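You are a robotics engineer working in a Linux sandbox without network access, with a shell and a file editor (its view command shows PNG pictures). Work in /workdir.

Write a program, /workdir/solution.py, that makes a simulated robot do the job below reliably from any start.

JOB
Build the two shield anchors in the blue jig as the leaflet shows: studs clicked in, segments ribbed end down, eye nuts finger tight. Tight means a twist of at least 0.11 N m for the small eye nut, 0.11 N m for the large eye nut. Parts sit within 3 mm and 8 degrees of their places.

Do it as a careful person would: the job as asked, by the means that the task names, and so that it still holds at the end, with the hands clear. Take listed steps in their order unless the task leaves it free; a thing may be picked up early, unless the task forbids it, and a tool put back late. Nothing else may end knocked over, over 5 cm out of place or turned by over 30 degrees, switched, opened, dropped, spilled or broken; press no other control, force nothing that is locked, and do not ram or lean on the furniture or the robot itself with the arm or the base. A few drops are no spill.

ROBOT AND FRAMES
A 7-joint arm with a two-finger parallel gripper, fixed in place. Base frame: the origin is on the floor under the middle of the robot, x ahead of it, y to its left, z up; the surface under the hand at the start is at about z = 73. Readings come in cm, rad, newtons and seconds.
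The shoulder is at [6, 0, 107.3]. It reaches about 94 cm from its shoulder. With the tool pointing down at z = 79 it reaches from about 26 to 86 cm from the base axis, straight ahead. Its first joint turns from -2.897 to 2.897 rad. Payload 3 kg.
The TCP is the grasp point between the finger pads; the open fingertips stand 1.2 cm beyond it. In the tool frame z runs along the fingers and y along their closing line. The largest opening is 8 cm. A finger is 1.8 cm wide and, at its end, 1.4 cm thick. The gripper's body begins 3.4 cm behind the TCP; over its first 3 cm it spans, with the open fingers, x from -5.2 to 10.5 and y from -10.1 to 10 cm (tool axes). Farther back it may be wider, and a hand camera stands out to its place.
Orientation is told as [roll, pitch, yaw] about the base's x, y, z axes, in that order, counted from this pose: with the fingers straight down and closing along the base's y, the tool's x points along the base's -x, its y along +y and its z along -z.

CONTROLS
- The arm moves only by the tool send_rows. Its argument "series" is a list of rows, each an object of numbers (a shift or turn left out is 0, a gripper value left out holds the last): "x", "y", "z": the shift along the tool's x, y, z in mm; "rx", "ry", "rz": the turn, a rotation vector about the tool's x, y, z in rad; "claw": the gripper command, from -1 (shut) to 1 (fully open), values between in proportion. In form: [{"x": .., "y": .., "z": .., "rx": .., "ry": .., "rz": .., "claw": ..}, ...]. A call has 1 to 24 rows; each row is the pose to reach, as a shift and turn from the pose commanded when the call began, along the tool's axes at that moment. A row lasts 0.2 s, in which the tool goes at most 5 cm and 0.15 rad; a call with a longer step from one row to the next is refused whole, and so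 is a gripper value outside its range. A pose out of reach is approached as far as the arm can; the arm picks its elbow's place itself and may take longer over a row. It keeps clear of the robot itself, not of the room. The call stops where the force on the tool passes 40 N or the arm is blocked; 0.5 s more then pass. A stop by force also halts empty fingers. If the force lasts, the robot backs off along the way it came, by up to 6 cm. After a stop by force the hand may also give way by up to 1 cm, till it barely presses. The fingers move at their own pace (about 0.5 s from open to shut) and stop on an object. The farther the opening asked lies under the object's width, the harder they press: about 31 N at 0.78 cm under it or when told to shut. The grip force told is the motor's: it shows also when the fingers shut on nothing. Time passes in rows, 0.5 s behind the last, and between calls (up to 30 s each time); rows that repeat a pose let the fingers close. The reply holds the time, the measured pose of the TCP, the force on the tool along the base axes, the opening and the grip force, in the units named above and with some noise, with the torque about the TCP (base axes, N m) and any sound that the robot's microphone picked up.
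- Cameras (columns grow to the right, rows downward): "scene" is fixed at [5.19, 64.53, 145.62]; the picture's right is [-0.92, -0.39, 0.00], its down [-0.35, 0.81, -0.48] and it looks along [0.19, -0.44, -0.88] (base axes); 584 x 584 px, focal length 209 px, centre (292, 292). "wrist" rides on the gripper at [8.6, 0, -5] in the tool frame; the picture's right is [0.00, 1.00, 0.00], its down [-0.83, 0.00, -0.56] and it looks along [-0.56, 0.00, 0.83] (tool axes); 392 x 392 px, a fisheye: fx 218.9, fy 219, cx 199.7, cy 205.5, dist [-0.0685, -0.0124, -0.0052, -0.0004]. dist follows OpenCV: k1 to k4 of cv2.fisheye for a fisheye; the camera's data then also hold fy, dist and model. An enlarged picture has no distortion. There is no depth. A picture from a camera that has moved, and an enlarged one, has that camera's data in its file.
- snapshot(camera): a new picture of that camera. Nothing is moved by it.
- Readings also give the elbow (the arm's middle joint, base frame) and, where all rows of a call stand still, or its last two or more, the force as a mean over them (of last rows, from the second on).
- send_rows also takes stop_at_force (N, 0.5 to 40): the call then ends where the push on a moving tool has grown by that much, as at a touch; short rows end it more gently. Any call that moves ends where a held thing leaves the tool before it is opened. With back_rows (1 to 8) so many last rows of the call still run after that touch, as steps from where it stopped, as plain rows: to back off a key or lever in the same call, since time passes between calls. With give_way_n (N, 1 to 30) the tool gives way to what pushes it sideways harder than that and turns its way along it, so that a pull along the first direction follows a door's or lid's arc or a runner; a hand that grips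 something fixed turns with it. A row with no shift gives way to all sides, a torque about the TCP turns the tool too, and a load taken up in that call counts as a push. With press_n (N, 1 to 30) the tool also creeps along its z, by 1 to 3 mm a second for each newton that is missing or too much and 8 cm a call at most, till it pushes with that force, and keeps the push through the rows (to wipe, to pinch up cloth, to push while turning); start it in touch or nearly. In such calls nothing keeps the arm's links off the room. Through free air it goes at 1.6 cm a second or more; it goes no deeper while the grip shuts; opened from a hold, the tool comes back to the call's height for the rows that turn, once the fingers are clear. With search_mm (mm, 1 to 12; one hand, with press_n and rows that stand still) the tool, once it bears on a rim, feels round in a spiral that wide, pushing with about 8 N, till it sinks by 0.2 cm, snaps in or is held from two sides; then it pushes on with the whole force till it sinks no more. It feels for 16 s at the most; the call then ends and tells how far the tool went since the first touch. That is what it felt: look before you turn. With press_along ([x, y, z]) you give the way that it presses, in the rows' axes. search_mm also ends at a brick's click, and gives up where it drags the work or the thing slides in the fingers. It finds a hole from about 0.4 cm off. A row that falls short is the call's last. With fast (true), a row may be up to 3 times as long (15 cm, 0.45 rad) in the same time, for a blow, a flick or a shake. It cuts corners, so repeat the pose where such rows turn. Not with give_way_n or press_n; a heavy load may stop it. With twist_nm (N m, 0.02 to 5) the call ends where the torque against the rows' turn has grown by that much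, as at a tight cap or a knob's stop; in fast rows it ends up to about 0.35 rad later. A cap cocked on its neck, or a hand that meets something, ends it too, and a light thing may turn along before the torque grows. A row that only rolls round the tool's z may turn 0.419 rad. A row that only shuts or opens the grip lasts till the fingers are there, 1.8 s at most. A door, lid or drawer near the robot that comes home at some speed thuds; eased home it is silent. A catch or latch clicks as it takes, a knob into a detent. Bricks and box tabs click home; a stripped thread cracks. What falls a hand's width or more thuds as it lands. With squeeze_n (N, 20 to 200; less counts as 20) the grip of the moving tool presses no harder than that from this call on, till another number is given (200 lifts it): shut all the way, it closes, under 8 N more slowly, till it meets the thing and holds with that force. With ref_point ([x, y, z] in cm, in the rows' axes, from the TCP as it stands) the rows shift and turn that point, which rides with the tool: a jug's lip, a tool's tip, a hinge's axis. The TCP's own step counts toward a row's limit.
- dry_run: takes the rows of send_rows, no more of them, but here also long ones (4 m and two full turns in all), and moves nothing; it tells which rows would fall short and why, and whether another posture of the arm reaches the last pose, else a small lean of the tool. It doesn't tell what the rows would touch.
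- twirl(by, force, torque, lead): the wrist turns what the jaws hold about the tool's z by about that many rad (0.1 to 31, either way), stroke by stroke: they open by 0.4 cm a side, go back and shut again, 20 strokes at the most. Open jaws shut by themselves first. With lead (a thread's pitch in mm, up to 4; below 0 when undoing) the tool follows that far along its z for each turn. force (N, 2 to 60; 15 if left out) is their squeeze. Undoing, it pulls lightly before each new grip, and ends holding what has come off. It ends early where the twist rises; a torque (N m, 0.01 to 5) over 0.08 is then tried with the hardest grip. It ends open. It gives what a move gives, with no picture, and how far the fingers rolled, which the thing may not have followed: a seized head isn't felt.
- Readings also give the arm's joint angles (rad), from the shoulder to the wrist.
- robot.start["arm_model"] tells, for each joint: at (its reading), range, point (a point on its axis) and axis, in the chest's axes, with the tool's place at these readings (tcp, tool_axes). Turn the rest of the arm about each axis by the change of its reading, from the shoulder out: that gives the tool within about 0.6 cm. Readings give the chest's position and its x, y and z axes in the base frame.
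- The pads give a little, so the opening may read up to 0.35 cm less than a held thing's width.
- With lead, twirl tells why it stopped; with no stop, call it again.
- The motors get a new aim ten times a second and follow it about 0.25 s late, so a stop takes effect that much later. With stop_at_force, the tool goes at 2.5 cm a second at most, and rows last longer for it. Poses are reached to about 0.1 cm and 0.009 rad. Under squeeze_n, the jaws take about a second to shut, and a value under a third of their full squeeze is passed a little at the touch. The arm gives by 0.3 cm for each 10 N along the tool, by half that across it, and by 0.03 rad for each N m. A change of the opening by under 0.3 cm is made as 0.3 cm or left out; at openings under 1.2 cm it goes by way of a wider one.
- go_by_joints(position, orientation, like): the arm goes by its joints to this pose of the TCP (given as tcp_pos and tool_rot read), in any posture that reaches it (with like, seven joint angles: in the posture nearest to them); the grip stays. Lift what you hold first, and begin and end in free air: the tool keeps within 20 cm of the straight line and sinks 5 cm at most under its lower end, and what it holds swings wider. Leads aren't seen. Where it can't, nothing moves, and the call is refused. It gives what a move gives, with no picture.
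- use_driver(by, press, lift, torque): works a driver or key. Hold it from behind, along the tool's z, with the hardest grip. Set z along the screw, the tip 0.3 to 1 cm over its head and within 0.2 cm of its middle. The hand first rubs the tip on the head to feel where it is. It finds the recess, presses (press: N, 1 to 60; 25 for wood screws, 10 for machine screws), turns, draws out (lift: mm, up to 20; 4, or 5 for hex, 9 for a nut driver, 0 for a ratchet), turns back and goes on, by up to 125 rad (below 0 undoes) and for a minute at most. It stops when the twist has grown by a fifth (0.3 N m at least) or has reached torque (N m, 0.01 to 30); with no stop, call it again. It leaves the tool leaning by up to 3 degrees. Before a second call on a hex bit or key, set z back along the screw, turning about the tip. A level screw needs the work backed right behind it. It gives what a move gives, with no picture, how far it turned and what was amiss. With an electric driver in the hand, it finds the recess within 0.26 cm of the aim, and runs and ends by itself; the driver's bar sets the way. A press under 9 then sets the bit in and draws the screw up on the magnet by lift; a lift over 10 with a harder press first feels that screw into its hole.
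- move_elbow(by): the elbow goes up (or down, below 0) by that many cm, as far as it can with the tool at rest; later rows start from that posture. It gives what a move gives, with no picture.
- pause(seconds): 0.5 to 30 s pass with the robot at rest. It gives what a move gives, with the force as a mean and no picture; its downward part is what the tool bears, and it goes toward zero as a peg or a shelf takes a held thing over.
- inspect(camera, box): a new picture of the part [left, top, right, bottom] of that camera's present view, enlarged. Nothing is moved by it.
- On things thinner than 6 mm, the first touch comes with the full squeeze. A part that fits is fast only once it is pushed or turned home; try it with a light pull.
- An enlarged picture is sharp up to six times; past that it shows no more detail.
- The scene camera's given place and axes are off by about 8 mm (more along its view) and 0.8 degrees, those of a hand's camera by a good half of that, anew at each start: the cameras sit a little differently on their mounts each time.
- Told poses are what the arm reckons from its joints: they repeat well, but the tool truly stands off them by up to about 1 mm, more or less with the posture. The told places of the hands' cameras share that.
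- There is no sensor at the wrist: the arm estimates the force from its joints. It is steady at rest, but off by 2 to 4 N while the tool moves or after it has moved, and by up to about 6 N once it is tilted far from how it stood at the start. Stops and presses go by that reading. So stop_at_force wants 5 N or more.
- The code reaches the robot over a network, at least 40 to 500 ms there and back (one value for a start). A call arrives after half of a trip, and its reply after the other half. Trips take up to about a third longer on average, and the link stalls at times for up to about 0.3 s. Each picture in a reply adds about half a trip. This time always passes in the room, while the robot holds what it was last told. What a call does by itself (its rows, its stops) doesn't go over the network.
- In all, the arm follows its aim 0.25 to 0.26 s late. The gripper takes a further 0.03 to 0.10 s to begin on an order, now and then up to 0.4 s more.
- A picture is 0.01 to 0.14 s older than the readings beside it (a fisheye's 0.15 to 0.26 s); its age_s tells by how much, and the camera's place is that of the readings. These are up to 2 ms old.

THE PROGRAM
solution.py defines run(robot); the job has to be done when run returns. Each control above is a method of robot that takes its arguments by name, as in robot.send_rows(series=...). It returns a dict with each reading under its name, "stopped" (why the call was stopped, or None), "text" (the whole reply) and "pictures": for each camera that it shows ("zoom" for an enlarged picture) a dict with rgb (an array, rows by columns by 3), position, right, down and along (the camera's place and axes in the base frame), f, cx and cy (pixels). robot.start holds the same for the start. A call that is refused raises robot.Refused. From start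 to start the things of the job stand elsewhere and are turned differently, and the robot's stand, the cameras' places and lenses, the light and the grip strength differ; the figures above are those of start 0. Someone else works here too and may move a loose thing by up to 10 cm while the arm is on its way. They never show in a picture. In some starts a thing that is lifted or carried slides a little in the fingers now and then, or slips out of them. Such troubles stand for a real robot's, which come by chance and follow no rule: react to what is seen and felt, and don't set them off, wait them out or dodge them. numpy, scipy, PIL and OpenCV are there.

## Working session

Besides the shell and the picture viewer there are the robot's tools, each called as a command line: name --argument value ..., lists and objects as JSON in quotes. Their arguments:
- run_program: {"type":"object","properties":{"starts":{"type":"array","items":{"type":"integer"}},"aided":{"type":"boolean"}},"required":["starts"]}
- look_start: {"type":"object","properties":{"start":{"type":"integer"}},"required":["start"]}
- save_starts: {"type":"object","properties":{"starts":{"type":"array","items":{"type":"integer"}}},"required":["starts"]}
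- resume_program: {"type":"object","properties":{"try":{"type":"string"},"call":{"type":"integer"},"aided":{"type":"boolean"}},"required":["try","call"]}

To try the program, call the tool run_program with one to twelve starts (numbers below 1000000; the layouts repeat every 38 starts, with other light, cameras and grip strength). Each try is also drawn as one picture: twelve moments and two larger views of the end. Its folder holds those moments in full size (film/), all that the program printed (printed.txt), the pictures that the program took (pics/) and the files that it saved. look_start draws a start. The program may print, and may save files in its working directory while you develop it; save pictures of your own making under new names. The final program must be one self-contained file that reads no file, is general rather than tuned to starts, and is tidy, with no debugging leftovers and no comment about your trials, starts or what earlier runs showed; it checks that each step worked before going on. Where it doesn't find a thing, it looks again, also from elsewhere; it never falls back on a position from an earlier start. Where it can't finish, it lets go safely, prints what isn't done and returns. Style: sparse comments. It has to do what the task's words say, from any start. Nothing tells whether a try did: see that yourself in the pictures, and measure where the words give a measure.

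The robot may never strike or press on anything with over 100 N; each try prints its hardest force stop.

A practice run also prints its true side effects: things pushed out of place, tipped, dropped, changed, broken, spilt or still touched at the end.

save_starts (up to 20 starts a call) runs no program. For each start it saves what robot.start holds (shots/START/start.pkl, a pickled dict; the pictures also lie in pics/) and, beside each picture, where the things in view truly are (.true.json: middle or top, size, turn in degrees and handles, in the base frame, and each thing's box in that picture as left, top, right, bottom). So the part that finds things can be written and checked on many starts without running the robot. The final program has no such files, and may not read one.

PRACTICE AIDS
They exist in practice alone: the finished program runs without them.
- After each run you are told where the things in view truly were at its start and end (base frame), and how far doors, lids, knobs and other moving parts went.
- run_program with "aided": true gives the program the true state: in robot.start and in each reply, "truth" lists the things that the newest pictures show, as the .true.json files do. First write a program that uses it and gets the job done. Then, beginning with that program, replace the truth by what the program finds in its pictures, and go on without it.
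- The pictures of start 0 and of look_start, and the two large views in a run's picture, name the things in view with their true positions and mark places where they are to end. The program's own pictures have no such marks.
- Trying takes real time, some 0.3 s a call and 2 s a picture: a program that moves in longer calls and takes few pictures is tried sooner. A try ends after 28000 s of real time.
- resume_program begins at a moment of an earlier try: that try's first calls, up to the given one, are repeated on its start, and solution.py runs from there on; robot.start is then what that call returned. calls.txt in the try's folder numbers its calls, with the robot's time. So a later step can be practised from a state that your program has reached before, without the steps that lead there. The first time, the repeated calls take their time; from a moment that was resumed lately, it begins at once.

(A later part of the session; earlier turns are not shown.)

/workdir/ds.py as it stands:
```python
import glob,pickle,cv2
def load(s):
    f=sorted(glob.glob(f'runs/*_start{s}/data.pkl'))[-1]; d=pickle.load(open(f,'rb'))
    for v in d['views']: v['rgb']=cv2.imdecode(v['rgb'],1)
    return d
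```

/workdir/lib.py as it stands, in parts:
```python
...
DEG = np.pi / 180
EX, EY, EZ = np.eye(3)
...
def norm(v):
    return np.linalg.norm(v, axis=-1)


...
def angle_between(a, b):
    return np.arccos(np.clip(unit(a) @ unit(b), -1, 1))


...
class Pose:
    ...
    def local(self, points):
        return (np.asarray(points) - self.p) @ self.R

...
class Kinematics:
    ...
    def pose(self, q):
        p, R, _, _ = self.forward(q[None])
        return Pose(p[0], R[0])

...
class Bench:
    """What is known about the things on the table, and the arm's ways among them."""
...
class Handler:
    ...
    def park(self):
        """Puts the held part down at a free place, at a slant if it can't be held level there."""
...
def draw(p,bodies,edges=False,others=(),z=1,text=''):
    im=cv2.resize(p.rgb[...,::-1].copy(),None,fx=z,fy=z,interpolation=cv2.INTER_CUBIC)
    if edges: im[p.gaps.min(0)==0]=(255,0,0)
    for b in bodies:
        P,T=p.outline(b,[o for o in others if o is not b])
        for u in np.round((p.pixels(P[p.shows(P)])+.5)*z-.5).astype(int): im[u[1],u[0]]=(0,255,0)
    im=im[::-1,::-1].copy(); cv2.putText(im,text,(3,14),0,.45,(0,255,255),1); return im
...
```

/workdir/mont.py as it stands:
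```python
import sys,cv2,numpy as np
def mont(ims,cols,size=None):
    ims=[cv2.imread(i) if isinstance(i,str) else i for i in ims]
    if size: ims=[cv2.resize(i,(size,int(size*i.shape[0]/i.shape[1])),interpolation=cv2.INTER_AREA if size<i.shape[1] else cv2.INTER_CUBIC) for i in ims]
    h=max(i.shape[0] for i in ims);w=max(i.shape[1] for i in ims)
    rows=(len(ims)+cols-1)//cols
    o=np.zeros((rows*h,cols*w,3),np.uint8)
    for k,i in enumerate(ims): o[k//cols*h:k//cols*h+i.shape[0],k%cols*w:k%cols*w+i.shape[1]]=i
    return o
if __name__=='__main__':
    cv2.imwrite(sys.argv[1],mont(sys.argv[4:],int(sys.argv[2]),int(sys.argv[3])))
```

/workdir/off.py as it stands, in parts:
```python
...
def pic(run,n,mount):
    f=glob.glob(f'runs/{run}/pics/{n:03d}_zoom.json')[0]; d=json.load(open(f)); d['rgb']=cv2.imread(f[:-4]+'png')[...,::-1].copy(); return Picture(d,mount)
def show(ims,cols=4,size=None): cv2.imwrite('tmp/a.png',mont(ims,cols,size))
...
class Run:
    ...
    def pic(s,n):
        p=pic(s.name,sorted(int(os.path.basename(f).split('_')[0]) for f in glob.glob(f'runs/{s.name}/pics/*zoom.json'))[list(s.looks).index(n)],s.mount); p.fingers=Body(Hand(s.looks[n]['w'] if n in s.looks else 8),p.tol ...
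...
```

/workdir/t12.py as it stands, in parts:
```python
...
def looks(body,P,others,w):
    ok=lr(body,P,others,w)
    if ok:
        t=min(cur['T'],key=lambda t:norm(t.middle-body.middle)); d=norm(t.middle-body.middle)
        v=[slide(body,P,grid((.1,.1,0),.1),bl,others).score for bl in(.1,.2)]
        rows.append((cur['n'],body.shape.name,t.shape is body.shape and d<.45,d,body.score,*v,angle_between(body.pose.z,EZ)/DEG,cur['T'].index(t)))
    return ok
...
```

View /workdir/tmp/a.png

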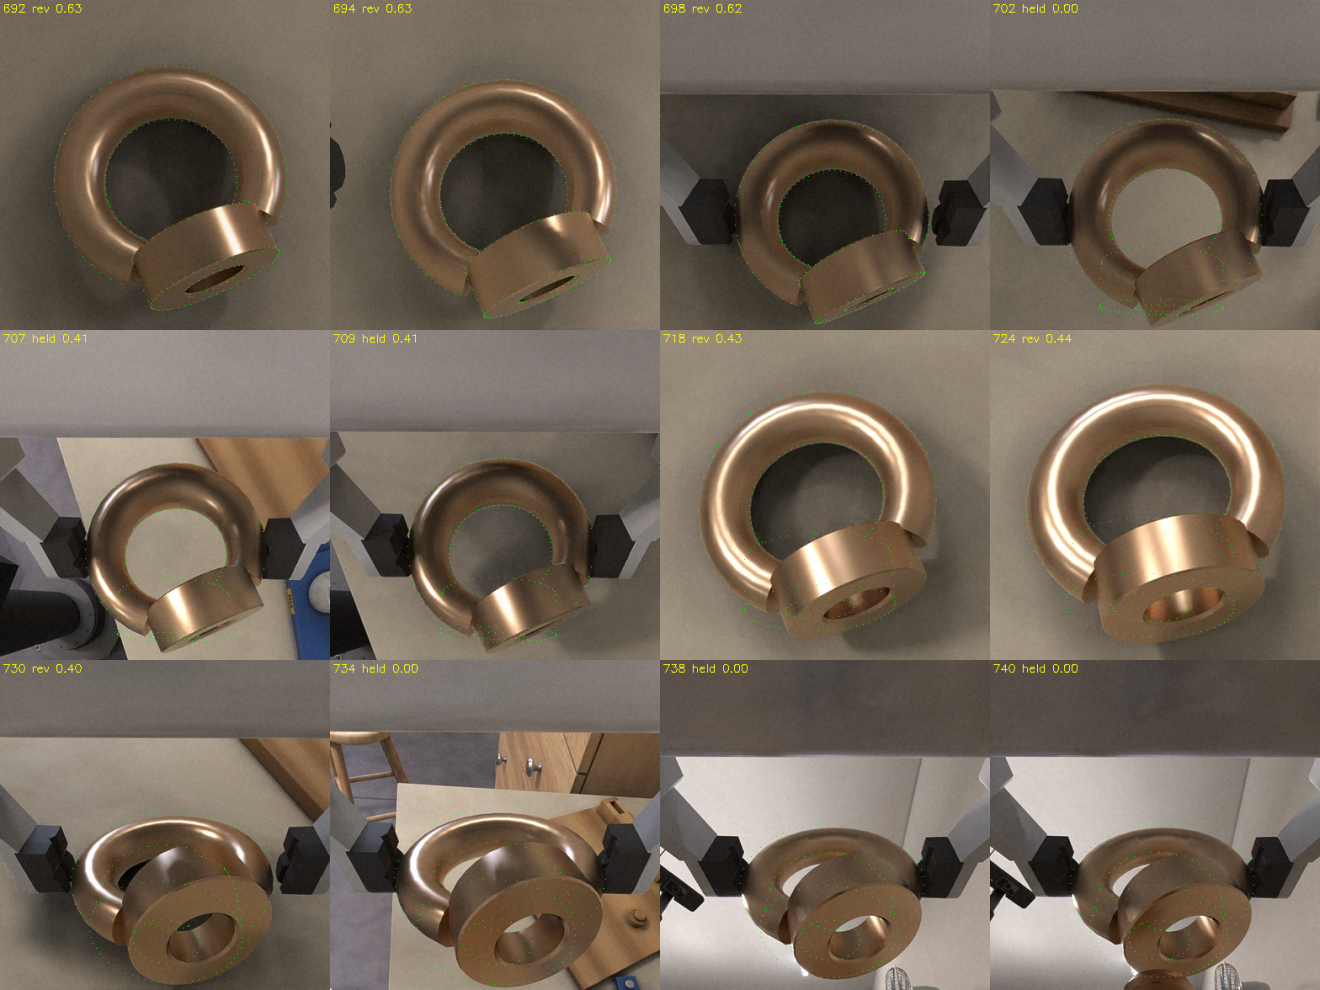

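```bash
cd /workdir && head -2 runs/035_start13/log.txt | cut -c1-400; grep "ferrule" runs/035_start13/cands.txt | cut -c1-170 | head -50; grep "small band" runs/035_start13/cands.txt | head; ls runs/035_start13/*.pkl | tr '\n' ' '
```

```text
[156] fixed [('board', [-27.1, 1.2, -0.2], 0.57), ('board', [28.0, -4.0, -0.0], 0.68), ('leaflet', [-19.6, 14.1, 0.7], 0.54), ('chest', [-47.0, 1.3, 21.5], 0.85)]
[156] collect: missing [] cpu 134 settles 309 wrong [('large ferrule', 0.83), ('small band', 0.69)] 
[69, 87] large ferrule 0.51 vote 0.68 [-0.4   0.01] True false large band 0.54 [ 34.  -39.1  73.1]
[88, 114] small ferrule 0.61 vote 0.65 [-0.75 -0.02] False false small band 0.37 [38.  -4.7 73.1]
[89, 116, 143] small ferrule 0.62 vote 0.74 [-0.1  -0.11] True TRUE 0.21 [39.8  4.6 73.4]
[89, 116, 143] small band 0.49 vote 0.69 [ 0.04 -0.1 ] False false small ferrule 0.65 [39.8  4.6 74.2]
[89, 116, 143] large band 0.54 vote 0.68 [-0.08 -0.04] False false small ferrule 0.36 [39.8  4.6 73.3]
[90, 117] large ferrule 0.83 vote 0.37 [-0.01 -0.09] True false large segment 17.03 [ 79.6 -10.8  74.9]
[71, 92, 118] large band 0.49 vote 0.58 [ 0.13 -0.13] False false large ferrule 0.12 [ 41.1 -21.3  74.1]
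[136, 152] large band 0.50 vote 0.51 [-0.17 -0.02] False false small ferrule 0.67 [39.7  4.4 73. ]
[89, 116, 143] large band 0.55 vote 0.57 [-0.12 -0.04] False false small ferrule 0.29 [39.8  4.6 73.4]
[89, 116, 143] large band 0.53 vote 0.55 [-0.06 -0.05] False false small ferrule 0.25 [39.8  4.5 73.6]
[71, 92, 118] large band 0.50 vote 0.62 [ 0.13 -0.13] False false large ferrule 0.13 [ 41.1 -21.3  74.1]
[105, 132, 150] small band 0.63 vote 0.49 [-0.42 -1.23] True false small ferrule 11.88 [50.4  0.4 76.6]
[105, 132, 150] large band 0.66 vote 0.48 [-0.42 -1.22] True false small ferrule 12.05 [50.4 -0.2 76.3]
[105, 132, 150] small band 0.64 vote 0.47 [-0.43 -1.23] True false small ferrule 11.99 [50.4  0.1 76.6]
[136, 152] large band 0.47 vote 0.55 [-0.19 -0.01] False false small ferrule 0.36 [39.8  4.5 73.3]
[136, 152] large band 0.49 vote 0.54 [-0.17 -0.01] False false small ferrule 0.15 [39.8  4.6 73.5]
[89, 116, 143] large band 0.54 vote 0.60 [-0.09 -0.04] False false small ferrule 0.33 [39.8  4.6 73.3]
[89, 116, 143] large band 0.56 vote 0.59 [-0.08 -0.04] False false small ferrule 0.46 [39.8  4.6 73.2]
[71, 92, 118] large band 0.50 vote 0.59 [ 0.14 -0.13] False false large ferrule 0.12 [ 41.1 -21.3  74.1]
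[136, 152] large band 0.47 vote 0.58 [-0.17 -0.02] False false small ferrule 0.22 [39.8  4.6 73.5]
[618, 630] large ferrule 0.56 vote 0.54 [ 0.16 -0.09] True false large segment 9.80 [70.3 -5.4 74.8]
[619, 631] large ferrule 0.56 vote 0.50 [-0.2  -0.09] True false large segment 16.23 [ 78.8 -21.8  75.4]
[619, 631] large ferrule 0.56 vote 0.49 [-0.15 -0.09] True false large segment 16.86 [ 79.3 -21.9  74.8]
[620, 632] large ferrule 0.64 vote 0.53 [-0.11 -0.31] True false large segment 14.84 [ 77.8 -16.1  75.8]
[620, 632] large ferrule 0.62 vote 0.53 [-0.06 -0.21] True false large segment 15.03 [ 78.  -16.   75.3]
[625, 637] large ferrule 0.66 vote 0.48 [ 0.17 -0.08] True false large segment 16.18 [ 78.7 -21.8  75.5]
[627, 639] large ferrule 0.52 vote 0.39 [-0.07 -0.11] True false small stud 26.17 [86.4  1.6 76.1]
[617, 629] large ferrule 0.53 vote 0.59 [-0.02 -0.09] True false large segment 13.91 [ 76.3 -13.1  75.3]
[618, 630] large ferrule 0.56 vote 0.58 [-0.17 -0.25] True false large segment 14.56 [ 77.5 -15.4  75.6]
[619, 631] large ferrule 0.53 vote 0.64 [-0.34 -0.3 ] True false large segment 14.86 [ 77.8 -16.1  75.4]
[619, 631] large ferrule 0.55 vote 0.61 [-0.2 -0.3] True false large segment 14.83 [ 77.6 -19.3  74.9]
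[620, 632] large ferrule 0.59 vote 0.57 [-0.01 -0.33] True false large segment 14.82 [ 77.8 -16.5  75.9]
[622, 634] large ferrule 0.58 vote 0.59 [-0.03 -0.11] True false large segment 22.81 [ 85.7 -19.6  75.5]
[622, 634] large ferrule 0.59 vote 0.58 [-0.03 -0.11] True false large segment 22.57 [ 85.6 -16.1  75.4]
[623, 635] large ferrule 0.57 vote 0.59 [ 0.06 -0.11] True false large segment 22.50 [ 85.5 -17.3  75.6]
[623, 635] large ferrule 0.59 vote 0.58 [ 0.06 -0.11] True false large segment 22.79 [ 85.6 -19.8  75.6]
[624, 636] large ferrule 0.54 vote 0.65 [-0.21 -0.26] True false large segment 17.11 [77.1 -2.2 74.4]
[625, 637] large ferrule 0.57 vote 0.63 [ 0.16 -0.31] True false large segment 15.00 [ 77.7 -19.3  74.5]
[626, 638] large ferrule 0.51 vote 0.54 [-0.22 -0.09] True false large segment 25.05 [86.3 -2.7 76.2]
[627, 639] large ferrule 0.62 vote 0.61 [-0.01 -0.09] True false small stud 25.00 [84.7  1.  75.8]
[627, 639] large ferrule 0.62 vote 0.60 [-0.02 -0.1 ] True false small stud 24.19 [84.8  3.1 75.6]
[647, 664] large ferrule 0.60 vote 0.49 [-0.17 -0.28] True false large segment 16.25 [ 78.7 -13.6  74.3]
[647, 664] large ferrule 0.63 vote 0.49 [ 0.14 -0.1 ] True false large segment 8.61 [ 70.6 -13.7  74.5]
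[711, 730] large ferrule 0.55 vote 0.46 [-0.14 -0.05] True false large segment 20.94 [81.6 -2.3 75.2]
[712, 731] large ferrule 0.58 vote 0.53 [-0.2   0.04] True false large segment 4.86 [ 58.8 -11.3  74.5]
[712, 731] large ferrule 0.57 vote 0.49 [-0.2   0.04] True false large segment 4.85 [ 58.8 -10.9  74.5]
[713, 732] large ferrule 0.63 vote 0.61 [ 0.24 -0.09] True false large segment 19.17 [ 81.7 -21.1  74.9]
[713, 732] large ferrule 0.57 vote 0.59 [ 0.22 -0.09] True false large segment 20.22 [ 82.9 -21.1  75.8]
[714, 733] large ferrule 0.60 vote 0.50 [-0.53 -0.6 ] False false large segment 10.35 [ 73.4 -17.6  76.7]
[715, 734] large ferrule 0.61 vote 0.54 [-0.41  0.03] True false large segment 6.10 [58.8 -7.9 73.8]
[69, 87] small band 0.48 vote 0.71 [-0.42  0.  ] True false large band 0.65 [ 33.8 -39.3  73.1]
[88, 114] small band 0.55 vote 0.68 [-0.76 -0.06] True TRUE 0.37 [38.  -4.7 73.1]
[88, 114] small ferrule 0.61 vote 0.65 [-0.75 -0.02] False false small band 0.37 [38.  -4.7 73.1]
[89, 116, 143] small band 0.49 vote 0.69 [ 0.04 -0.1 ] False false small ferrule 0.65 [39.8  4.6 74.2]
[69, 87] small band 0.48 vote 0.72 [-0.38  0.02] True false large band 0.59 [ 34.1 -39.2  74. ]
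[69, 87] small band 0.48 vote 0.65 [-0.4   0.02] True false large band 0.47 [ 34.  -39.3  73.6]
[88, 114] small band 0.52 vote 0.68 [-0.75 -0.05] True TRUE 0.12 [38.  -4.7 73.4]
[88, 114] small band 0.50 vote 0.60 [-0.69 -0.05] True TRUE 0.07 [38.  -4.6 73.5]
[90, 117] small band 0.61 vote 0.44 [-0.01 -0.09] False false large segment 17.18 [ 79.7 -13.1  74.8]
[70, 91] small band 0.47 vote 0.54 [-0.16  0.63] False false large stud 3.74 [ 58.2 -39.7  77.2]
runs/035_start13/survey_0156.pkl runs/035_start13/survey_0183m.pkl runs/035_start13/survey_0220m.pkl runs/035_start13/survey_0310.pkl runs/035_start13/survey_0310m.pkl runs/035_start13/survey_0353m.pkl runs/035_start13/survey_0382m.pkl runs/035_start13/survey_0410m.pkl runs/035_start13/survey_0438m.pkl runs/035_start13/survey_0466m.pkl runs/035_start13/survey_0496m.pkl runs/035_start13/survey_0539m.pkl runs/035_start13/survey_0582m.pkl runs/035_start13/survey_0610m.pkl runs/035_start13/survey_0639.pkl runs/035_start13/survey_0678.pkl runs/035_start13/survey_0740.pkl runs/035_start13/survey_0776.pkl runs/035_start13/survey_0803.pkl runs/035_start13/survey_0837.pkl runs/035_start13/survey_0876.pkl runs/035_start13/survey_0915.pkl 
```

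View /workdir/runs/035_start13/film.png

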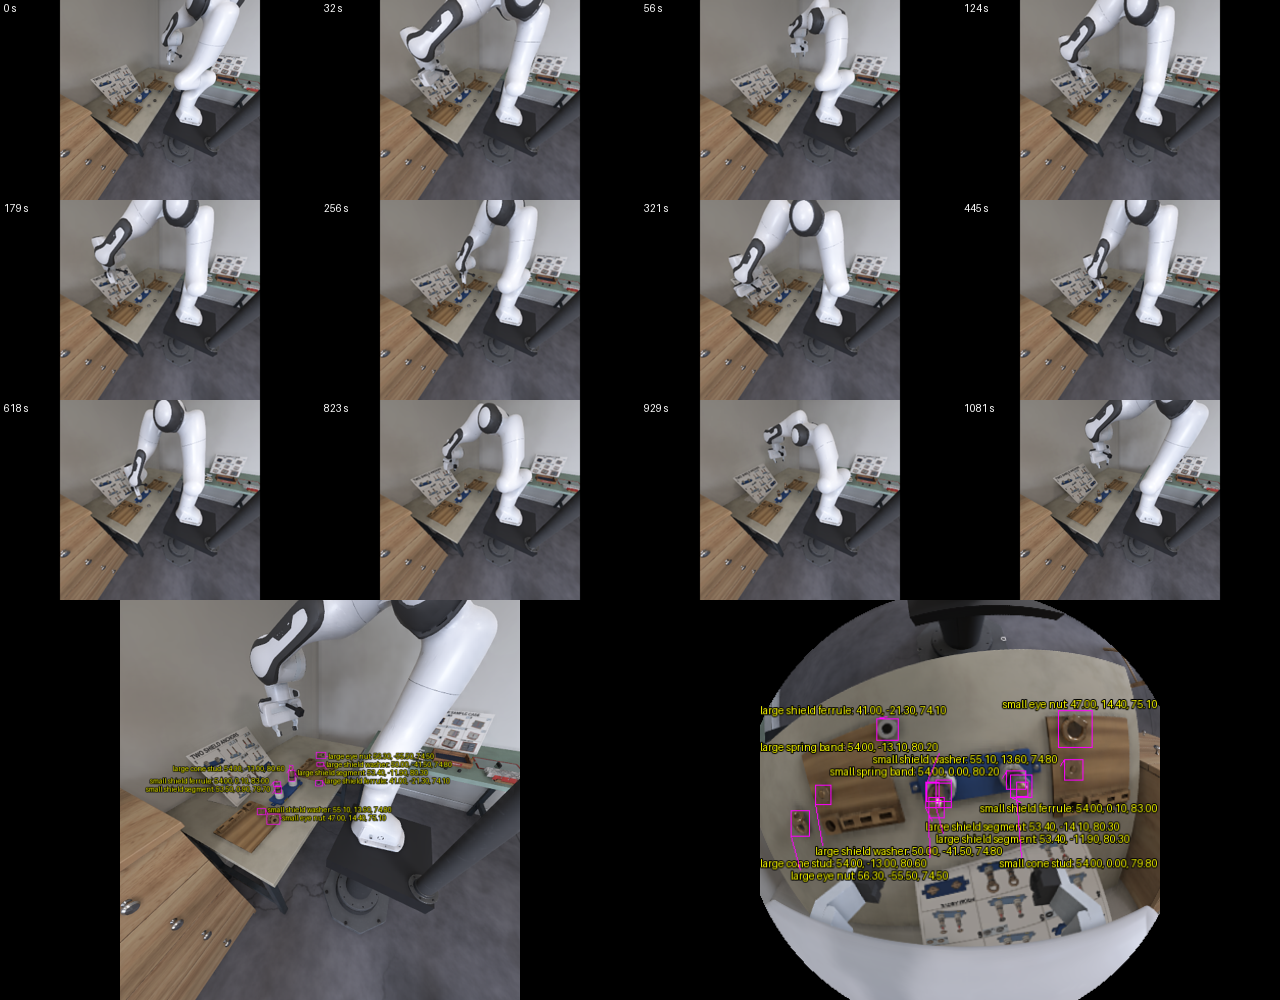

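```bash
cd /workdir && for r in runs/03[25]_*; do echo -n "$(basename $r) "; grep -m1 fixed $r/log.txt | sed "s/.*fixed//; s/[',()]//g"; done; cat src/b_models.py; cat > t15.py <<'E'
from off import *
ims=[]
for n in sys.argv[1:]:
    R=Run(n); ns=[k for k,l in R.looks.items() if l['r']==30]
    print(n,ns)
    for k in ns[:4]: ims.append(draw(R.pic(k),[R.fixed[3]],text=n))
show(ims,4,320)
E
python t15.py 035_start13 035_start5
```

```text
032_start45  [board [-29.4 -0.3 -0.0] 0.58 board [28.0 -3.9 -0.1] 0.71 leaflet [-0.7 19.1 0.7] 0.63 chest [-46.7 1.2 21.9] 0.84]
032_start46  [board [-27.2 -8.1 -0.1] 0.67 board [24.6 -8.1 -0.0] 0.76 leaflet [-4.3 21.3 0.6] 0.67 chest [-46.5 1.2 22.1] 0.84]
032_start56  [board [-29.4 5.8 -0.1] 0.54 board [27.8 -10.3 -0.1] 0.74 leaflet [5.8 21.3 0.8] 0.53 chest [-47.1 1.2 21.4] 0.84]
032_start60  [board [-28.2 -0.2 -0.1] 0.66 board [28.6 -4.5 -0.1] 0.68 leaflet [-12.3 20.0 0.6] 0.7 chest [-46.7 1.3 21.9] 0.87]
032_start62  [board [-25.4 -0.9 -0.1] 0.63 board [31.9 -8.6 -0.1] 0.77 leaflet [-7.1 16.2 0.7] 0.67 chest [-46.7 1.2 21.8] 0.86]
032_start63  [board [-27.2 -3.0 -0.2] 0.58 board [25.8 0.3 0.0] 0.64 leaflet [8.6 19.1 0.7] 0.49 chest [-47.0 1.2 21.5] 0.8]
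035_start10  [board [-26.7 0.7 -0.1] 0.69 board [27.4 -8.5 -0.0] 0.74 leaflet [-13.2 17.3 0.9] 0.62 chest [-46.6 1.0 21.8] 0.82]
035_start13  [board [-27.1 1.2 -0.2] 0.57 board [28.0 -4.0 -0.0] 0.68 leaflet [-19.6 14.1 0.7] 0.54 chest [-47.0 1.3 21.5] 0.85]
035_start23  [board [-29.3 3.7 -0.1] 0.69 board [28.0 -3.9 0.0] 0.71 leaflet [8.9 16.7 0.4] 0.55 chest [-46.8 1.1 22.0] 0.84]
035_start28  [board [-28.5 -6.0 -0.1] 0.67 board [27.0 -10.4 -0.1] 0.73 leaflet [-1.4 19.6 0.8] 0.59 chest [-46.6 1.3 21.9] 0.85]
035_start3  [board [-26.1 -8.7 -0.1] 0.65 board [27.1 -7.6 -0.0] 0.68 leaflet [-0.1 19.8 0.6] 0.5 chest [-46.6 1.2 22.0] 0.74]
035_start32  [board [-29.0 -2.7 -0.1] 0.62 board [28.1 -4.0 -0.1] 0.76 leaflet [-8.3 20.1 0.6] 0.63 chest [-46.5 1.3 21.9] 0.85]
035_start33  [board [-26.6 0.6 -0.2] 0.55 board [26.7 -1.3 -0.0] 0.68 leaflet [-13.6 15.9 0.6] 0.53 chest [-46.5 1.2 21.8] 0.85]
035_start45  [board [-29.5 -0.3 -0.1] 0.59 board [28.0 -3.9 -0.1] 0.71 leaflet [-0.4 18.4 0.9] 0.62 chest [-46.6 1.1 22.0] 0.85]
035_start5  [board [-27.7 -6.8 -0.2] 0.58 board [29.1 -7.6 -0.0] 0.69 leaflet [4.9 19.2 0.6] 0.5 chest [-46.7 1.2 21.9] 0.81]
035_start56  [board [-29.4 5.9 -0.1] 0.58 board [27.8 -10.4 -0.1] 0.74 leaflet [5.5 20.5 0.7] 0.56 chest [-47.0 1.2 21.6] 0.81]
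035_start60  [board [-28.0 -0.1 -0.0] 0.62 board [28.7 -4.5 -0.1] 0.67 leaflet [-12.0 19.5 0.8] 0.61 chest [-46.9 1.3 21.6] 0.87]
035_start63  [board [-27.1 -3.0 -0.2] 0.56 board [25.8 0.2 0.0] 0.65 leaflet [8.3 19.1 0.8] 0.56 chest [-46.7 1.3 21.7] 0.81]


# ---------------------------------------------------------------- the things of the job

TABLE_Z = 73.0
BENCH_X, BENCH_Y = (-44, 58), (-25, 36)
CHEST_CORNER = (BENCH_X[0] - 2.5, 1, 22)
CUP_X = (-6.5, 6.5)
CUP_TOP = 4.9
PLATE_TOP = 1.3
BOARD_TOP = 0.9
RACK_TOP = 2.7
SLOTS_X = (1.5, -3.5, -8.5)
SEGMENT_HALF = 54 * DEG
SIZES = ("small", "large")
ROUND = ("stud", "band", "ferrule", "washer")


def make_parts(size):
    r = (0.8, 1.0)[size]
    tall, long = (10.8, 12.3)[size], (7.4, 8.6)[size]
    inner, outer = r + 0.04, 1.5 * r + 0.22

    def part(kind, finish, solids, **dims):
        return Shape(kind, solids, size=size, finish=finish, name=f"{SIZES[size]} {kind}", **dims)

    def ring(kind, finish, hole, rim, height, bevel):
        profile = [(hole, bevel, 1), (rim, bevel, 1), (rim, height - bevel, 1), (hole, height - bevel, 1)]
        if kind == "ferrule":
            profile[:1] = [(hole, height - 0.3, 1), (rim - 0.14, height - 0.3, 0), (rim - 0.14, bevel, 1)]
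        return part(kind, finish, [Lathe(profile)], rim=rim, height=height)

    foot, neck, plain = ((1.17, 1.08, 7.22), (1.44, 1.31, 8.88))[size]
    stud = Lathe([(0, 0, 0), (foot, 0, 1), (neck, 1.58, 1), (r - 0.04, 1.58, 0), (r - 0.04, plain, 1),
                  (r, plain + 0.12, 0), (r, tall - 0.2, 0), (r - 0.14, tall, 2), (0, tall, 0)])
    ribs = [(outer, z, 0.5) for z in (0.95, 1.57, 2.19)]
    segment = Lathe([(inner + 0.2, 0, 1), (outer, 0, 1), *ribs, (outer, 3.25, 0), (outer + 0.16, 3.45, 0),
                     (outer + 0.16, 3.65, 1), (outer, 3.65, 0), (outer, long - 0.62, 0.6),
                     (outer - 0.22, long, 1.5), (inner, long, 1.5), (inner, 0.8, 0)], SEGMENT_HALF)
    collar = Lathe([(r, 0.04, 1), (2.2 * r, 0.04, 1), (2.2 * r, 1.6 * r - 0.04, 1), (r, 1.6 * r - 0.04, 1)])
    parts = [part("stud", "bronze", [stud], rim=r, height=tall),
             part("segment", "bronze", [segment], rim=outer, height=long, inner=inner),
             ring("band", "black", outer + 0.05, outer + 0.21, 1.0, 0.03),
             ring("ferrule", "steel", r + 0.055, outer + 0.19, 1.2, 0.01),
             ring("washer", "bronze", r + 0.05, outer + 0.58, 0.3, 0.04),
             part("eye nut", "bronze", [collar, Hoop(2.9 * r, 0.8 * r, 3.56 * r, 2.3)], rim=2.2 * r,
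                  height=7.26 * r, unit=r, pitch=r / 4)]
    return {p.kind: p for p in parts}


def make_jig():
    solids = [Box((-11, -4, 0), (11, 4, PLATE_TOP)), *[Box((x, -1.2, 0), (x + 2.3, 1.2, 0.6)) for x in (-13.3, 11)]]
    for x, r in zip(CUP_X, (2.3, 2.6)):
        solids.append(Lathe([(r - 0.86, PLATE_TOP, 0), (r, PLATE_TOP, 1), (r, CUP_TOP, 1), (r - 0.7, CUP_TOP, 1),
                             (r - 0.86, CUP_TOP - 0.14, 1)], at=(x, 0, 0), step=0.35))
    bolt = [(0, 0.6, 0), (0.5, 0.6, 0), (0.5, 1.0, 1), (0, 1.0, 0)]
    return Shape("jig", solids + [Lathe(bolt, at=(x, 0, 0)) for x in (-12.3, 12.3)])


def make_board(size):
    block, rack = (2.2, 2.5)[size], (1.3, 1.4)[size]
    ends = (1.9, 2.25)[size]
    return Shape("board", [Box((-11.5, -11, 0), (11.5, 11, BOARD_TOP)),
                           Box((-8.5 - ends, 8 - rack, BOARD_TOP), (1.5 + ends, 8 + rack, RACK_TOP)),
                           Box((7.5 - block, 8 - block, BOARD_TOP), (7.5 + block, 8 + block, RACK_TOP))])


class Drawing(Shape):
    """A shape that is recognised by the given lines alone."""

    def __init__(self, kind, solids, lines, step):
        super().__init__(kind, solids)
        self.lines = join([line_samples(a, b, step) for a, b in lines])

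    def edges(self, eye):
        return self.lines


def finger_edges(opening):
    lines = [((0.88, 0.96, -0.45), (0.88, 0.96, 0.85)), ((0.8, 0.84, -0.53), (-0.8, 0.84, -0.53)),
             ((-0.88, 0.1, -0.53), (-0.88, 0.75, -0.53)), ((0.88, 0.1, 1.01), (0.88, 0.85, 1.01)),
             ((0.88, 0.88, -0.6), (0.88, 1.6, -1.7))] + opening / 2 * EY
    return Drawing("fingers", [Box((-1, -1, -1), (1, 1, 1))], [*lines, *lines * (1, -1, 1)], 0.07)


def make_leaflet():
    """It is drawn lying in its xy plane, with the middle of its lower edge at the origin."""
    lines = [((x, 0.8, 0), (x, 27, 0)) for x in (-21, -20.2, -6.73, 6.73, 20.2, 21)]
    lines += [((-20.2, y, 0), (20.2, y, 0)) for y in (0, 0.8, 9.55, 18.3, 27.05, 30.1)]
    return Drawing("leaflet", [Box((-21, 0, -0.3), (21, 30.1, 0))], lines, 1.5)


def make_chest():
    """The chest of drawers beside the table, from the near corner of its top."""
    lines = [((0, 0, 0), (-25, 0, 0)), ((0, 0, 0), (0, 25, 0))]
    return Drawing("chest", [Box((-30, 0, -20), (0, 42, 0)), Box((-30, 8, 0), (-4, 42, 40))], lines, 1.0)


class Hand(Shape):
    """The fingers at an opening, and the gripper's body, as boxes in the tool frame."""
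    BODY = [Box((-2.1, -10.3, -6.5), (2.1, 10.3, -3.4)), Box((-3.0, -10.3, -12.3), (3.0, 10.3, -6.0)),
            Box((-5.3, -1.7, -8.2), (0, 1.7, -4.1)), Box((6.8, -1.8, -8.4), (10.7, 1.8, -4.3)),
            Box((0, -1, -9.8), (8, 1, -6.5)), Box((-4.5, -8.8, -15.6), (4.5, 4.5, -10.3))]
    FINGER = [((-0.9, 0, -0.6), (0.9, 1.45, 1.2)), ((-1.0, 0.8, -1.4), (1.0, 2.15, -0.55)),
              ((-1.05, 1.3, -3.4), (1.05, 2.65, -1.4))]

    def __init__(self, opening):
        ends = [(np.array(box) + opening / 2 * EY) * (1, side, 1) for box in self.FINGER for side in (1, -1)]
        self.kind, self.solids = "hand", [Box(x.min(0), x.max(0)) for x in ends]
        self.middle, self.reach = np.array([0, 0, -1.0]), opening / 2 + 3.6

    def points(self):
        return np.concatenate([box.surface(0.4 if k < 2 else 0.8) for k, box in enumerate(self.solids)])


PARTS = [make_parts(size) for size in (0, 1)]
BOARDS = [make_board(size) for size in (0, 1)]
JIG = make_jig()
LEAFLET = make_leaflet()
CHEST = make_chest()


def seats(frame, shape):
    """The poses in which a part sits in its place in the jig."""
    top = 3.0 + PARTS[shape.size]["segment"].height
    height = {"stud": 1.4, "segment": 3.0, "band": 6.65, "ferrule": top - 1.0, "washer": top + 0.2,
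              "eye nut": top + 0.5}[shape.kind]
    seat = frame @ Pose((CUP_X[shape.size], 0, height), rot(90 * DEG * EZ))
    return [seat @ turn for turn in spins(3 if shape.kind == "segment" else 24)]
035_start13 [47, 55]
035_start5 [47, 55]
```

View /workdir/tmp/a.png

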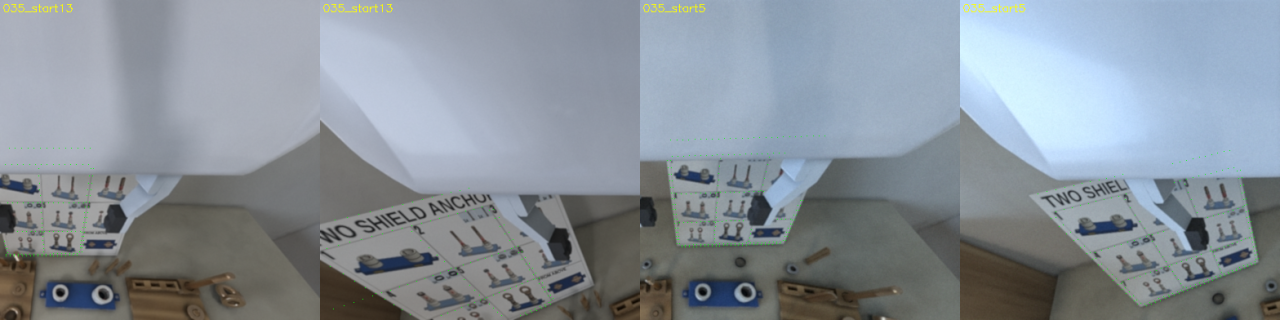

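```bash
cd /workdir && grep "large segment" runs/035_start5/cands.txt | awk '{print}' | cut -c1-150 | grep -E "TRUE|false large segment [0-2]\." | head -20; echo; grep -E "small (ferrule|band) 0" runs/035_start63/cands.txt | cut -c1-150 | head -20; cat > t15.py <<'E'
from off import *
for n in sys.argv[1:]:
  for k,f in enumerate(sorted(glob.glob(f'runs/{n}/survey*.pkl'))):
    if f.endswith('m.pkl'): break
    R=Run(n,k)
    for x in R.loose:
        T=[t for t in R.T if t.shape is x.shape]
        if not T: continue
        t=min(T,key=lambda t:norm(t.middle-x.middle)); e=norm(t.middle-x.middle); a,b=angle_between(x.pose.z,EZ)/DEG,angle_between(t.pose.z,EZ)/DEG
        if e>.3 or abs(a-b)>8 or x.score<.66: print(n,k,x.shape.name,'%.2f e %.2f tilt %.0f/%.0f'%(x.score,e,a,b),R.J.local(x.middle).round(1),R.J.local(t.middle).round(1))
E
python t15.py $(cd runs; ls -d 035_*)
```

```text
[78, 104] large segment 0.69 vote 0.66 [-0.29  0.47] True TRUE 0.12 [56.2 14.9 78.1]
[79, 105] large segment 0.65 vote 0.67 [-0.14  0.33] True TRUE 0.12 [81.5 19.3 77.2]
[183, 205, 230] large segment 0.67 vote 0.64 [-0.28  0.5 ] True TRUE 0.13 [56.2 14.8 78.1]
[187, 211] large segment 0.63 vote 0.69 [-0.16  0.33] True TRUE 0.04 [81.4 19.3 77.3]
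[1020, 1041] large segment 0.63 vote 0.52 [-0.16  0.8 ] True TRUE 0.07 [67.7 13.8 78.3]

[113, 136] small band 0.70 vote 0.75 [-0.69 -0.05] True false small band 1.11 [62.4 66.6 72.9]
[71, 91] small ferrule 0.47 vote 0.74 [-0.72  0.02] False false large band 0.63 [66.6  7.6 73. ]
[115, 138] small ferrule 0.58 vote 0.66 [ 0.07 -0.13] True TRUE 0.28 [28.5 39.7 73.3]
[115, 138] small ferrule 0.58 vote 0.61 [ 0.07 -0.13] True TRUE 0.27 [28.5 39.7 73.3]
[115, 138] small ferrule 0.59 vote 0.61 [ 0.05 -0.13] True TRUE 0.33 [28.5 39.7 73.3]
[130, 148] small ferrule 0.58 vote 0.35 [0.24 0.31] False false small segment 11.84 [31.  63.2 75.1]
[115, 138] small ferrule 0.58 vote 0.62 [ 0.09 -0.13] True TRUE 0.28 [28.5 39.7 73.3]
[115, 138] small ferrule 0.51 vote 0.56 [ 0.16 -0.13] True TRUE 0.36 [28.3 39.7 73.9]
[117, 140] small ferrule 0.48 vote 0.53 [-0.22  0.57] False false small stud 2.49 [54.9 49.1 78.1]
[98, 123] small ferrule 0.53 vote 0.56 [-0.24  0.02] True false large segment 3.81 [68.8 35.5 74.1]
[98, 123] small ferrule 0.57 vote 0.49 [-0.3 -0. ] True false large segment 4.40 [72.5 31.8 74.2]
[101, 125, 144] small ferrule 0.61 vote 0.46 [-0.16 -0.02] True false large segment 12.03 [62.  42.2 74.3]
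[101, 125, 144] small ferrule 0.73 vote 0.46 [-0.44 -1.01] True false large segment 10.85 [61.5 40.3 75.8]
[598, 610] small ferrule 0.49 vote 0.50 [-0.41  0.56] False false small stud 4.24 [55.3 48.2 76.4]
[606, 618] small ferrule 0.45 vote 0.47 [-0.08  0.56] False false small stud 3.17 [53.9 48.5 77.2]
[693, 713] small ferrule 0.57 vote 0.63 [ 0.06 -0.13] True TRUE 0.24 [28.6 39.8 73.4]
[693, 713] large ferrule 0.52 vote 0.54 [ 0.03 -0.08] True false small ferrule 0.86 [28.4 39.7 72.7]
[693, 713] small ferrule 0.57 vote 0.60 [ 0.03 -0.13] True TRUE 0.23 [28.6 39.8 73.4]
[693, 713] small ferrule 0.57 vote 0.60 [ 0.06 -0.13] True TRUE 0.23 [28.6 39.8 73.5]
[703, 720] small ferrule 0.66 vote 0.36 [-0.3   0.07] True false small segment 5.76 [46.8 63.3 73.8]
035_start13 0 large ferrule 0.83 e 39.96 tilt 130/15 [ 4.4 25.5  1.9] [ 14.8 -13.1   1.1]
035_start13 0 small band 0.69 e 19.54 tilt 74/0 [-5.2  3.   3. ] [ -1.8 -16.    0.4]
035_start23 0 small band 0.71 e 0.45 tilt 19/0 [-38.   -6.9   1.8] [-37.9  -6.9   1.4]
035_start3 0 large eye nut 0.85 e 0.33 tilt 103/102 [ 40.3 -16.3   1.8] [ 40.5 -16.6   1.7]
035_start3 0 small band 0.84 e 0.31 tilt 0/0 [-19.6  11.6   0.4] [-19.4  11.4   0.5]
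035_start3 1 small washer 0.95 e 0.40 tilt 0/0 [-19.1  -9.6   1.4] [-19.   -9.6   1.8]
035_start3 1 large segment 0.65 e 0.19 tilt 0/0 [23.7 -1.7  5.2] [23.9 -1.8  5.3]
035_start3 1 large segment 0.63 e 0.22 tilt 0/0 [ 3.2 13.2  4.3] [ 3.4 13.2  4.3]
035_start33 0 large eye nut 0.82 e 0.35 tilt 106/106 [46.   8.1  1.6] [45.6  8.1  1.6]
035_start33 0 large band 0.65 e 0.15 tilt 0/0 [ 24.5 -19.2   0.5] [ 24.4 -19.1   0.5]
035_start45 0 large band 0.85 e 0.37 tilt 0/0 [27.2 12.2  0.5] [27.2 11.9  0.5]
035_start45 0 small band 0.65 e 0.11 tilt 0/0 [-14.3 -19.5   0.5] [-14.3 -19.6   0.4]
035_start5 1 large segment 0.64 e 64.00 tilt 180/0 [-45.1   3.2   4.2] [17.8 -8.9  5.2]
035_start5 1 small band 0.68 e 21.65 tilt 87/35 [-27.5   4.8   1.6] [-39.  -13.6   1.2]
035_start56 0 large washer 0.96 e 0.30 tilt 0/0 [34.9 -9.7  1.7] [ 34.7 -10.    1.7]
035_start56 0 large segment 0.82 e 0.46 tilt 92/92 [  2.6 -10.3   1. ] [  2.6 -10.4   0.5]
035_start56 0 large eye nut 0.83 e 0.32 tilt 105/106 [ 37.  -17.3   2.1] [ 36.8 -17.3   2.4]
035_start56 0 large segment 0.80 e 0.37 tilt 0/0 [27.8 16.5  4.3] [27.7 16.2  4.2]
035_start56 0 large band 0.85 e 0.42 tilt 0/0 [24.5 10.   0.5] [24.5  9.6  0.4]
035_start63 0 small band 0.79 e 0.93 tilt 0/0 [-24.5  22.3   0.5] [-24.4  21.4   0.5]
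035_start63 0 small ferrule 0.72 e 33.10 tilt 107/0 [-6.6  3.   3. ] [-29.5 -20.8   0.5]
```

```bash
cd /workdir && cat > t15.py <<'E'
from off import *
ims=[]
for n,pt in (('035_start5',(67.7,13.8,78.2)),('035_start5',(12.7,51.6,74.3)),('035_start63',(28.5,39.7,73.6)),('035_start63',(61.9,65.9,73.5)),('035_start13',(41,-21.3,74.1)),('035_start13',(38,-4.7,73.5))):
    R=Run(n); t=min(R.T,key=lambda t:norm(t.middle-pt))
    L=[l for l in R.looks.values() if l['r'] in(7,8)]; c0=min([l['c'] for l in L],key=lambda x:norm((x-t.middle)[:2]))
    print(n,t.shape.name,(c0-t.middle).round(1),[l['r'] for l in L if norm(l['c']-c0)<.01],len({tuple(l['c']) for l in L}))
    for l in [l for l in L if norm(l['c']-c0)<.01][:2]: ims.append(draw(R.pic(l['n']),[t],edges=True,text=n+' '+t.shape.name))
show(ims,4,330)
E
python t15.py
```

```text
035_start5 large segment [ 1.9  1.4 -0. ] [7, 7] 38
035_start5 small band [-0.1 -0.3  0.8] [8, 8] 38
035_start63 small ferrule [ 1.  -0.   1.5] [8, 8] 37
035_start63 small band [ 0.3 -0.3  1.5] [8, 8] 37
035_start13 large ferrule [ 0.6 -0.6  0.9] [8, 8, 8] 38
035_start13 small band [ 0.5 -0.6  1.6] [8, 8] 38
```

View /workdir/tmp/a.png

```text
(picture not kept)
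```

```bash
cd /workdir && cp -r src tmp/src_035 && cat ed.py
grep -n "def tool_axes" -A6 src/*.py; grep -n "def postures" -A16 src/c_kin.py; grep -n "def strain" -A10 src/c_kin.py; grep -n "class Body" -A40 src/a_geom.py
```

```text
def sub(p,*pairs):
    p='/workdir/src/'+p; s=open(p).read()
    for a,b in zip(pairs[::2],pairs[1::2]):
        assert a in s,(p,a); s=s.replace(a,b)
    open(p,'w').write(s)
def block(p,start,end,new):
    p='/workdir/src/'+p; s=open(p).read(); a=s.index(start); b=s.index(end,a+len(start)) if end else len(s)
    open(p,'w').write(s[:a]+new+s[b:])
src/c_kin.py:8:def tool_axes(yaw, lean=0.0):
src/c_kin.py-9-    """Fingers down, then leant by lean to point along the heading yaw; the camera trails."""
src/c_kin.py-10-    return rot(yaw * EZ) @ rot(-lean * EY) @ TOOL_DOWN
src/c_kin.py-11-
src/c_kin.py-12-
src/c_kin.py-13-class Kinematics:
src/c_kin.py-14-    STRETCHED = 0.62
73:    def postures(self, poses):
74-        """The easiest elbow-up posture for each pose and its strain (inf if out of reach)."""
75-        wrists = [(0, 1.0, 0.6), (0, 1.0, -2.2), (1.7, 0.8, -2.0), (-1.7, 0.8, 0.9), (1.7, 0.8, 0.9),
76-                  (-1.7, 0.8, -2.0)]
77-        seeds = [(self.bearing(x.p), 0.5, 0, 1.8, *w) for x in poses for w in wrists]
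78-        q, ok = self.solve([x for x in poses for _ in wrists], seeds, 0.4, 22)
79-        strain = np.where(ok & (np.abs(q[:, 2]) < 0.9), self.strain(q), np.inf).reshape(len(poses), -1)
80-        return q.reshape(len(poses), -1, 7)[np.arange(len(poses)), strain.argmin(1)], strain.min(1)
68:    def strain(self, q):
69-        room = np.minimum(q - self.low, self.high - q)
70-        return (q ** 2 @ [0, 0, 0.6, 0, 0.06, 0, 0] + 0.02 * (q[..., 6] + 0.8) ** 2
71-                + 4 * np.sum(np.maximum(0.3 - room, 0) ** 2, -1))
72-
73-    def postures(self, poses):
74-        """The easiest elbow-up posture for each pose and its strain (inf if out of reach)."""
75-        wrists = [(0, 1.0, 0.6), (0, 1.0, -2.2), (1.7, 0.8, -2.0), (-1.7, 0.8, 0.9), (1.7, 0.8, 0.9),
76-                  (-1.7, 0.8, -2.0)]
77-        seeds = [(self.bearing(x.p), 0.5, 0, 1.8, *w) for x in poses for w in wrists]
78-        q, ok = self.solve([x for x in poses for _ in wrists], seeds, 0.4, 22)
263:class Body:
264-    def __init__(self, shape, pose, score=0.0):
265-        self.shape, self.pose, self.score = shape, pose, score
266-
267-    @property
268-    def middle(self):
269-        return self.pose(self.shape.middle)
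270-
271-    @property
272-    def points(self):
273-        return self.pose(self.shape.points)
274-
275-    def turned(self, vector, about=None):
276-        return Body(self.shape, self.pose.turned(rot(vector), self.middle if about is None else about))
277-
278-    def distance(self, points):
279-        return self.shape.distance(self.pose.local(points))
280-
281-    def hides(self, points, eye, margin):
282-        return self.shape.hides(self.pose.local(points), self.pose.local(eye), margin)
```

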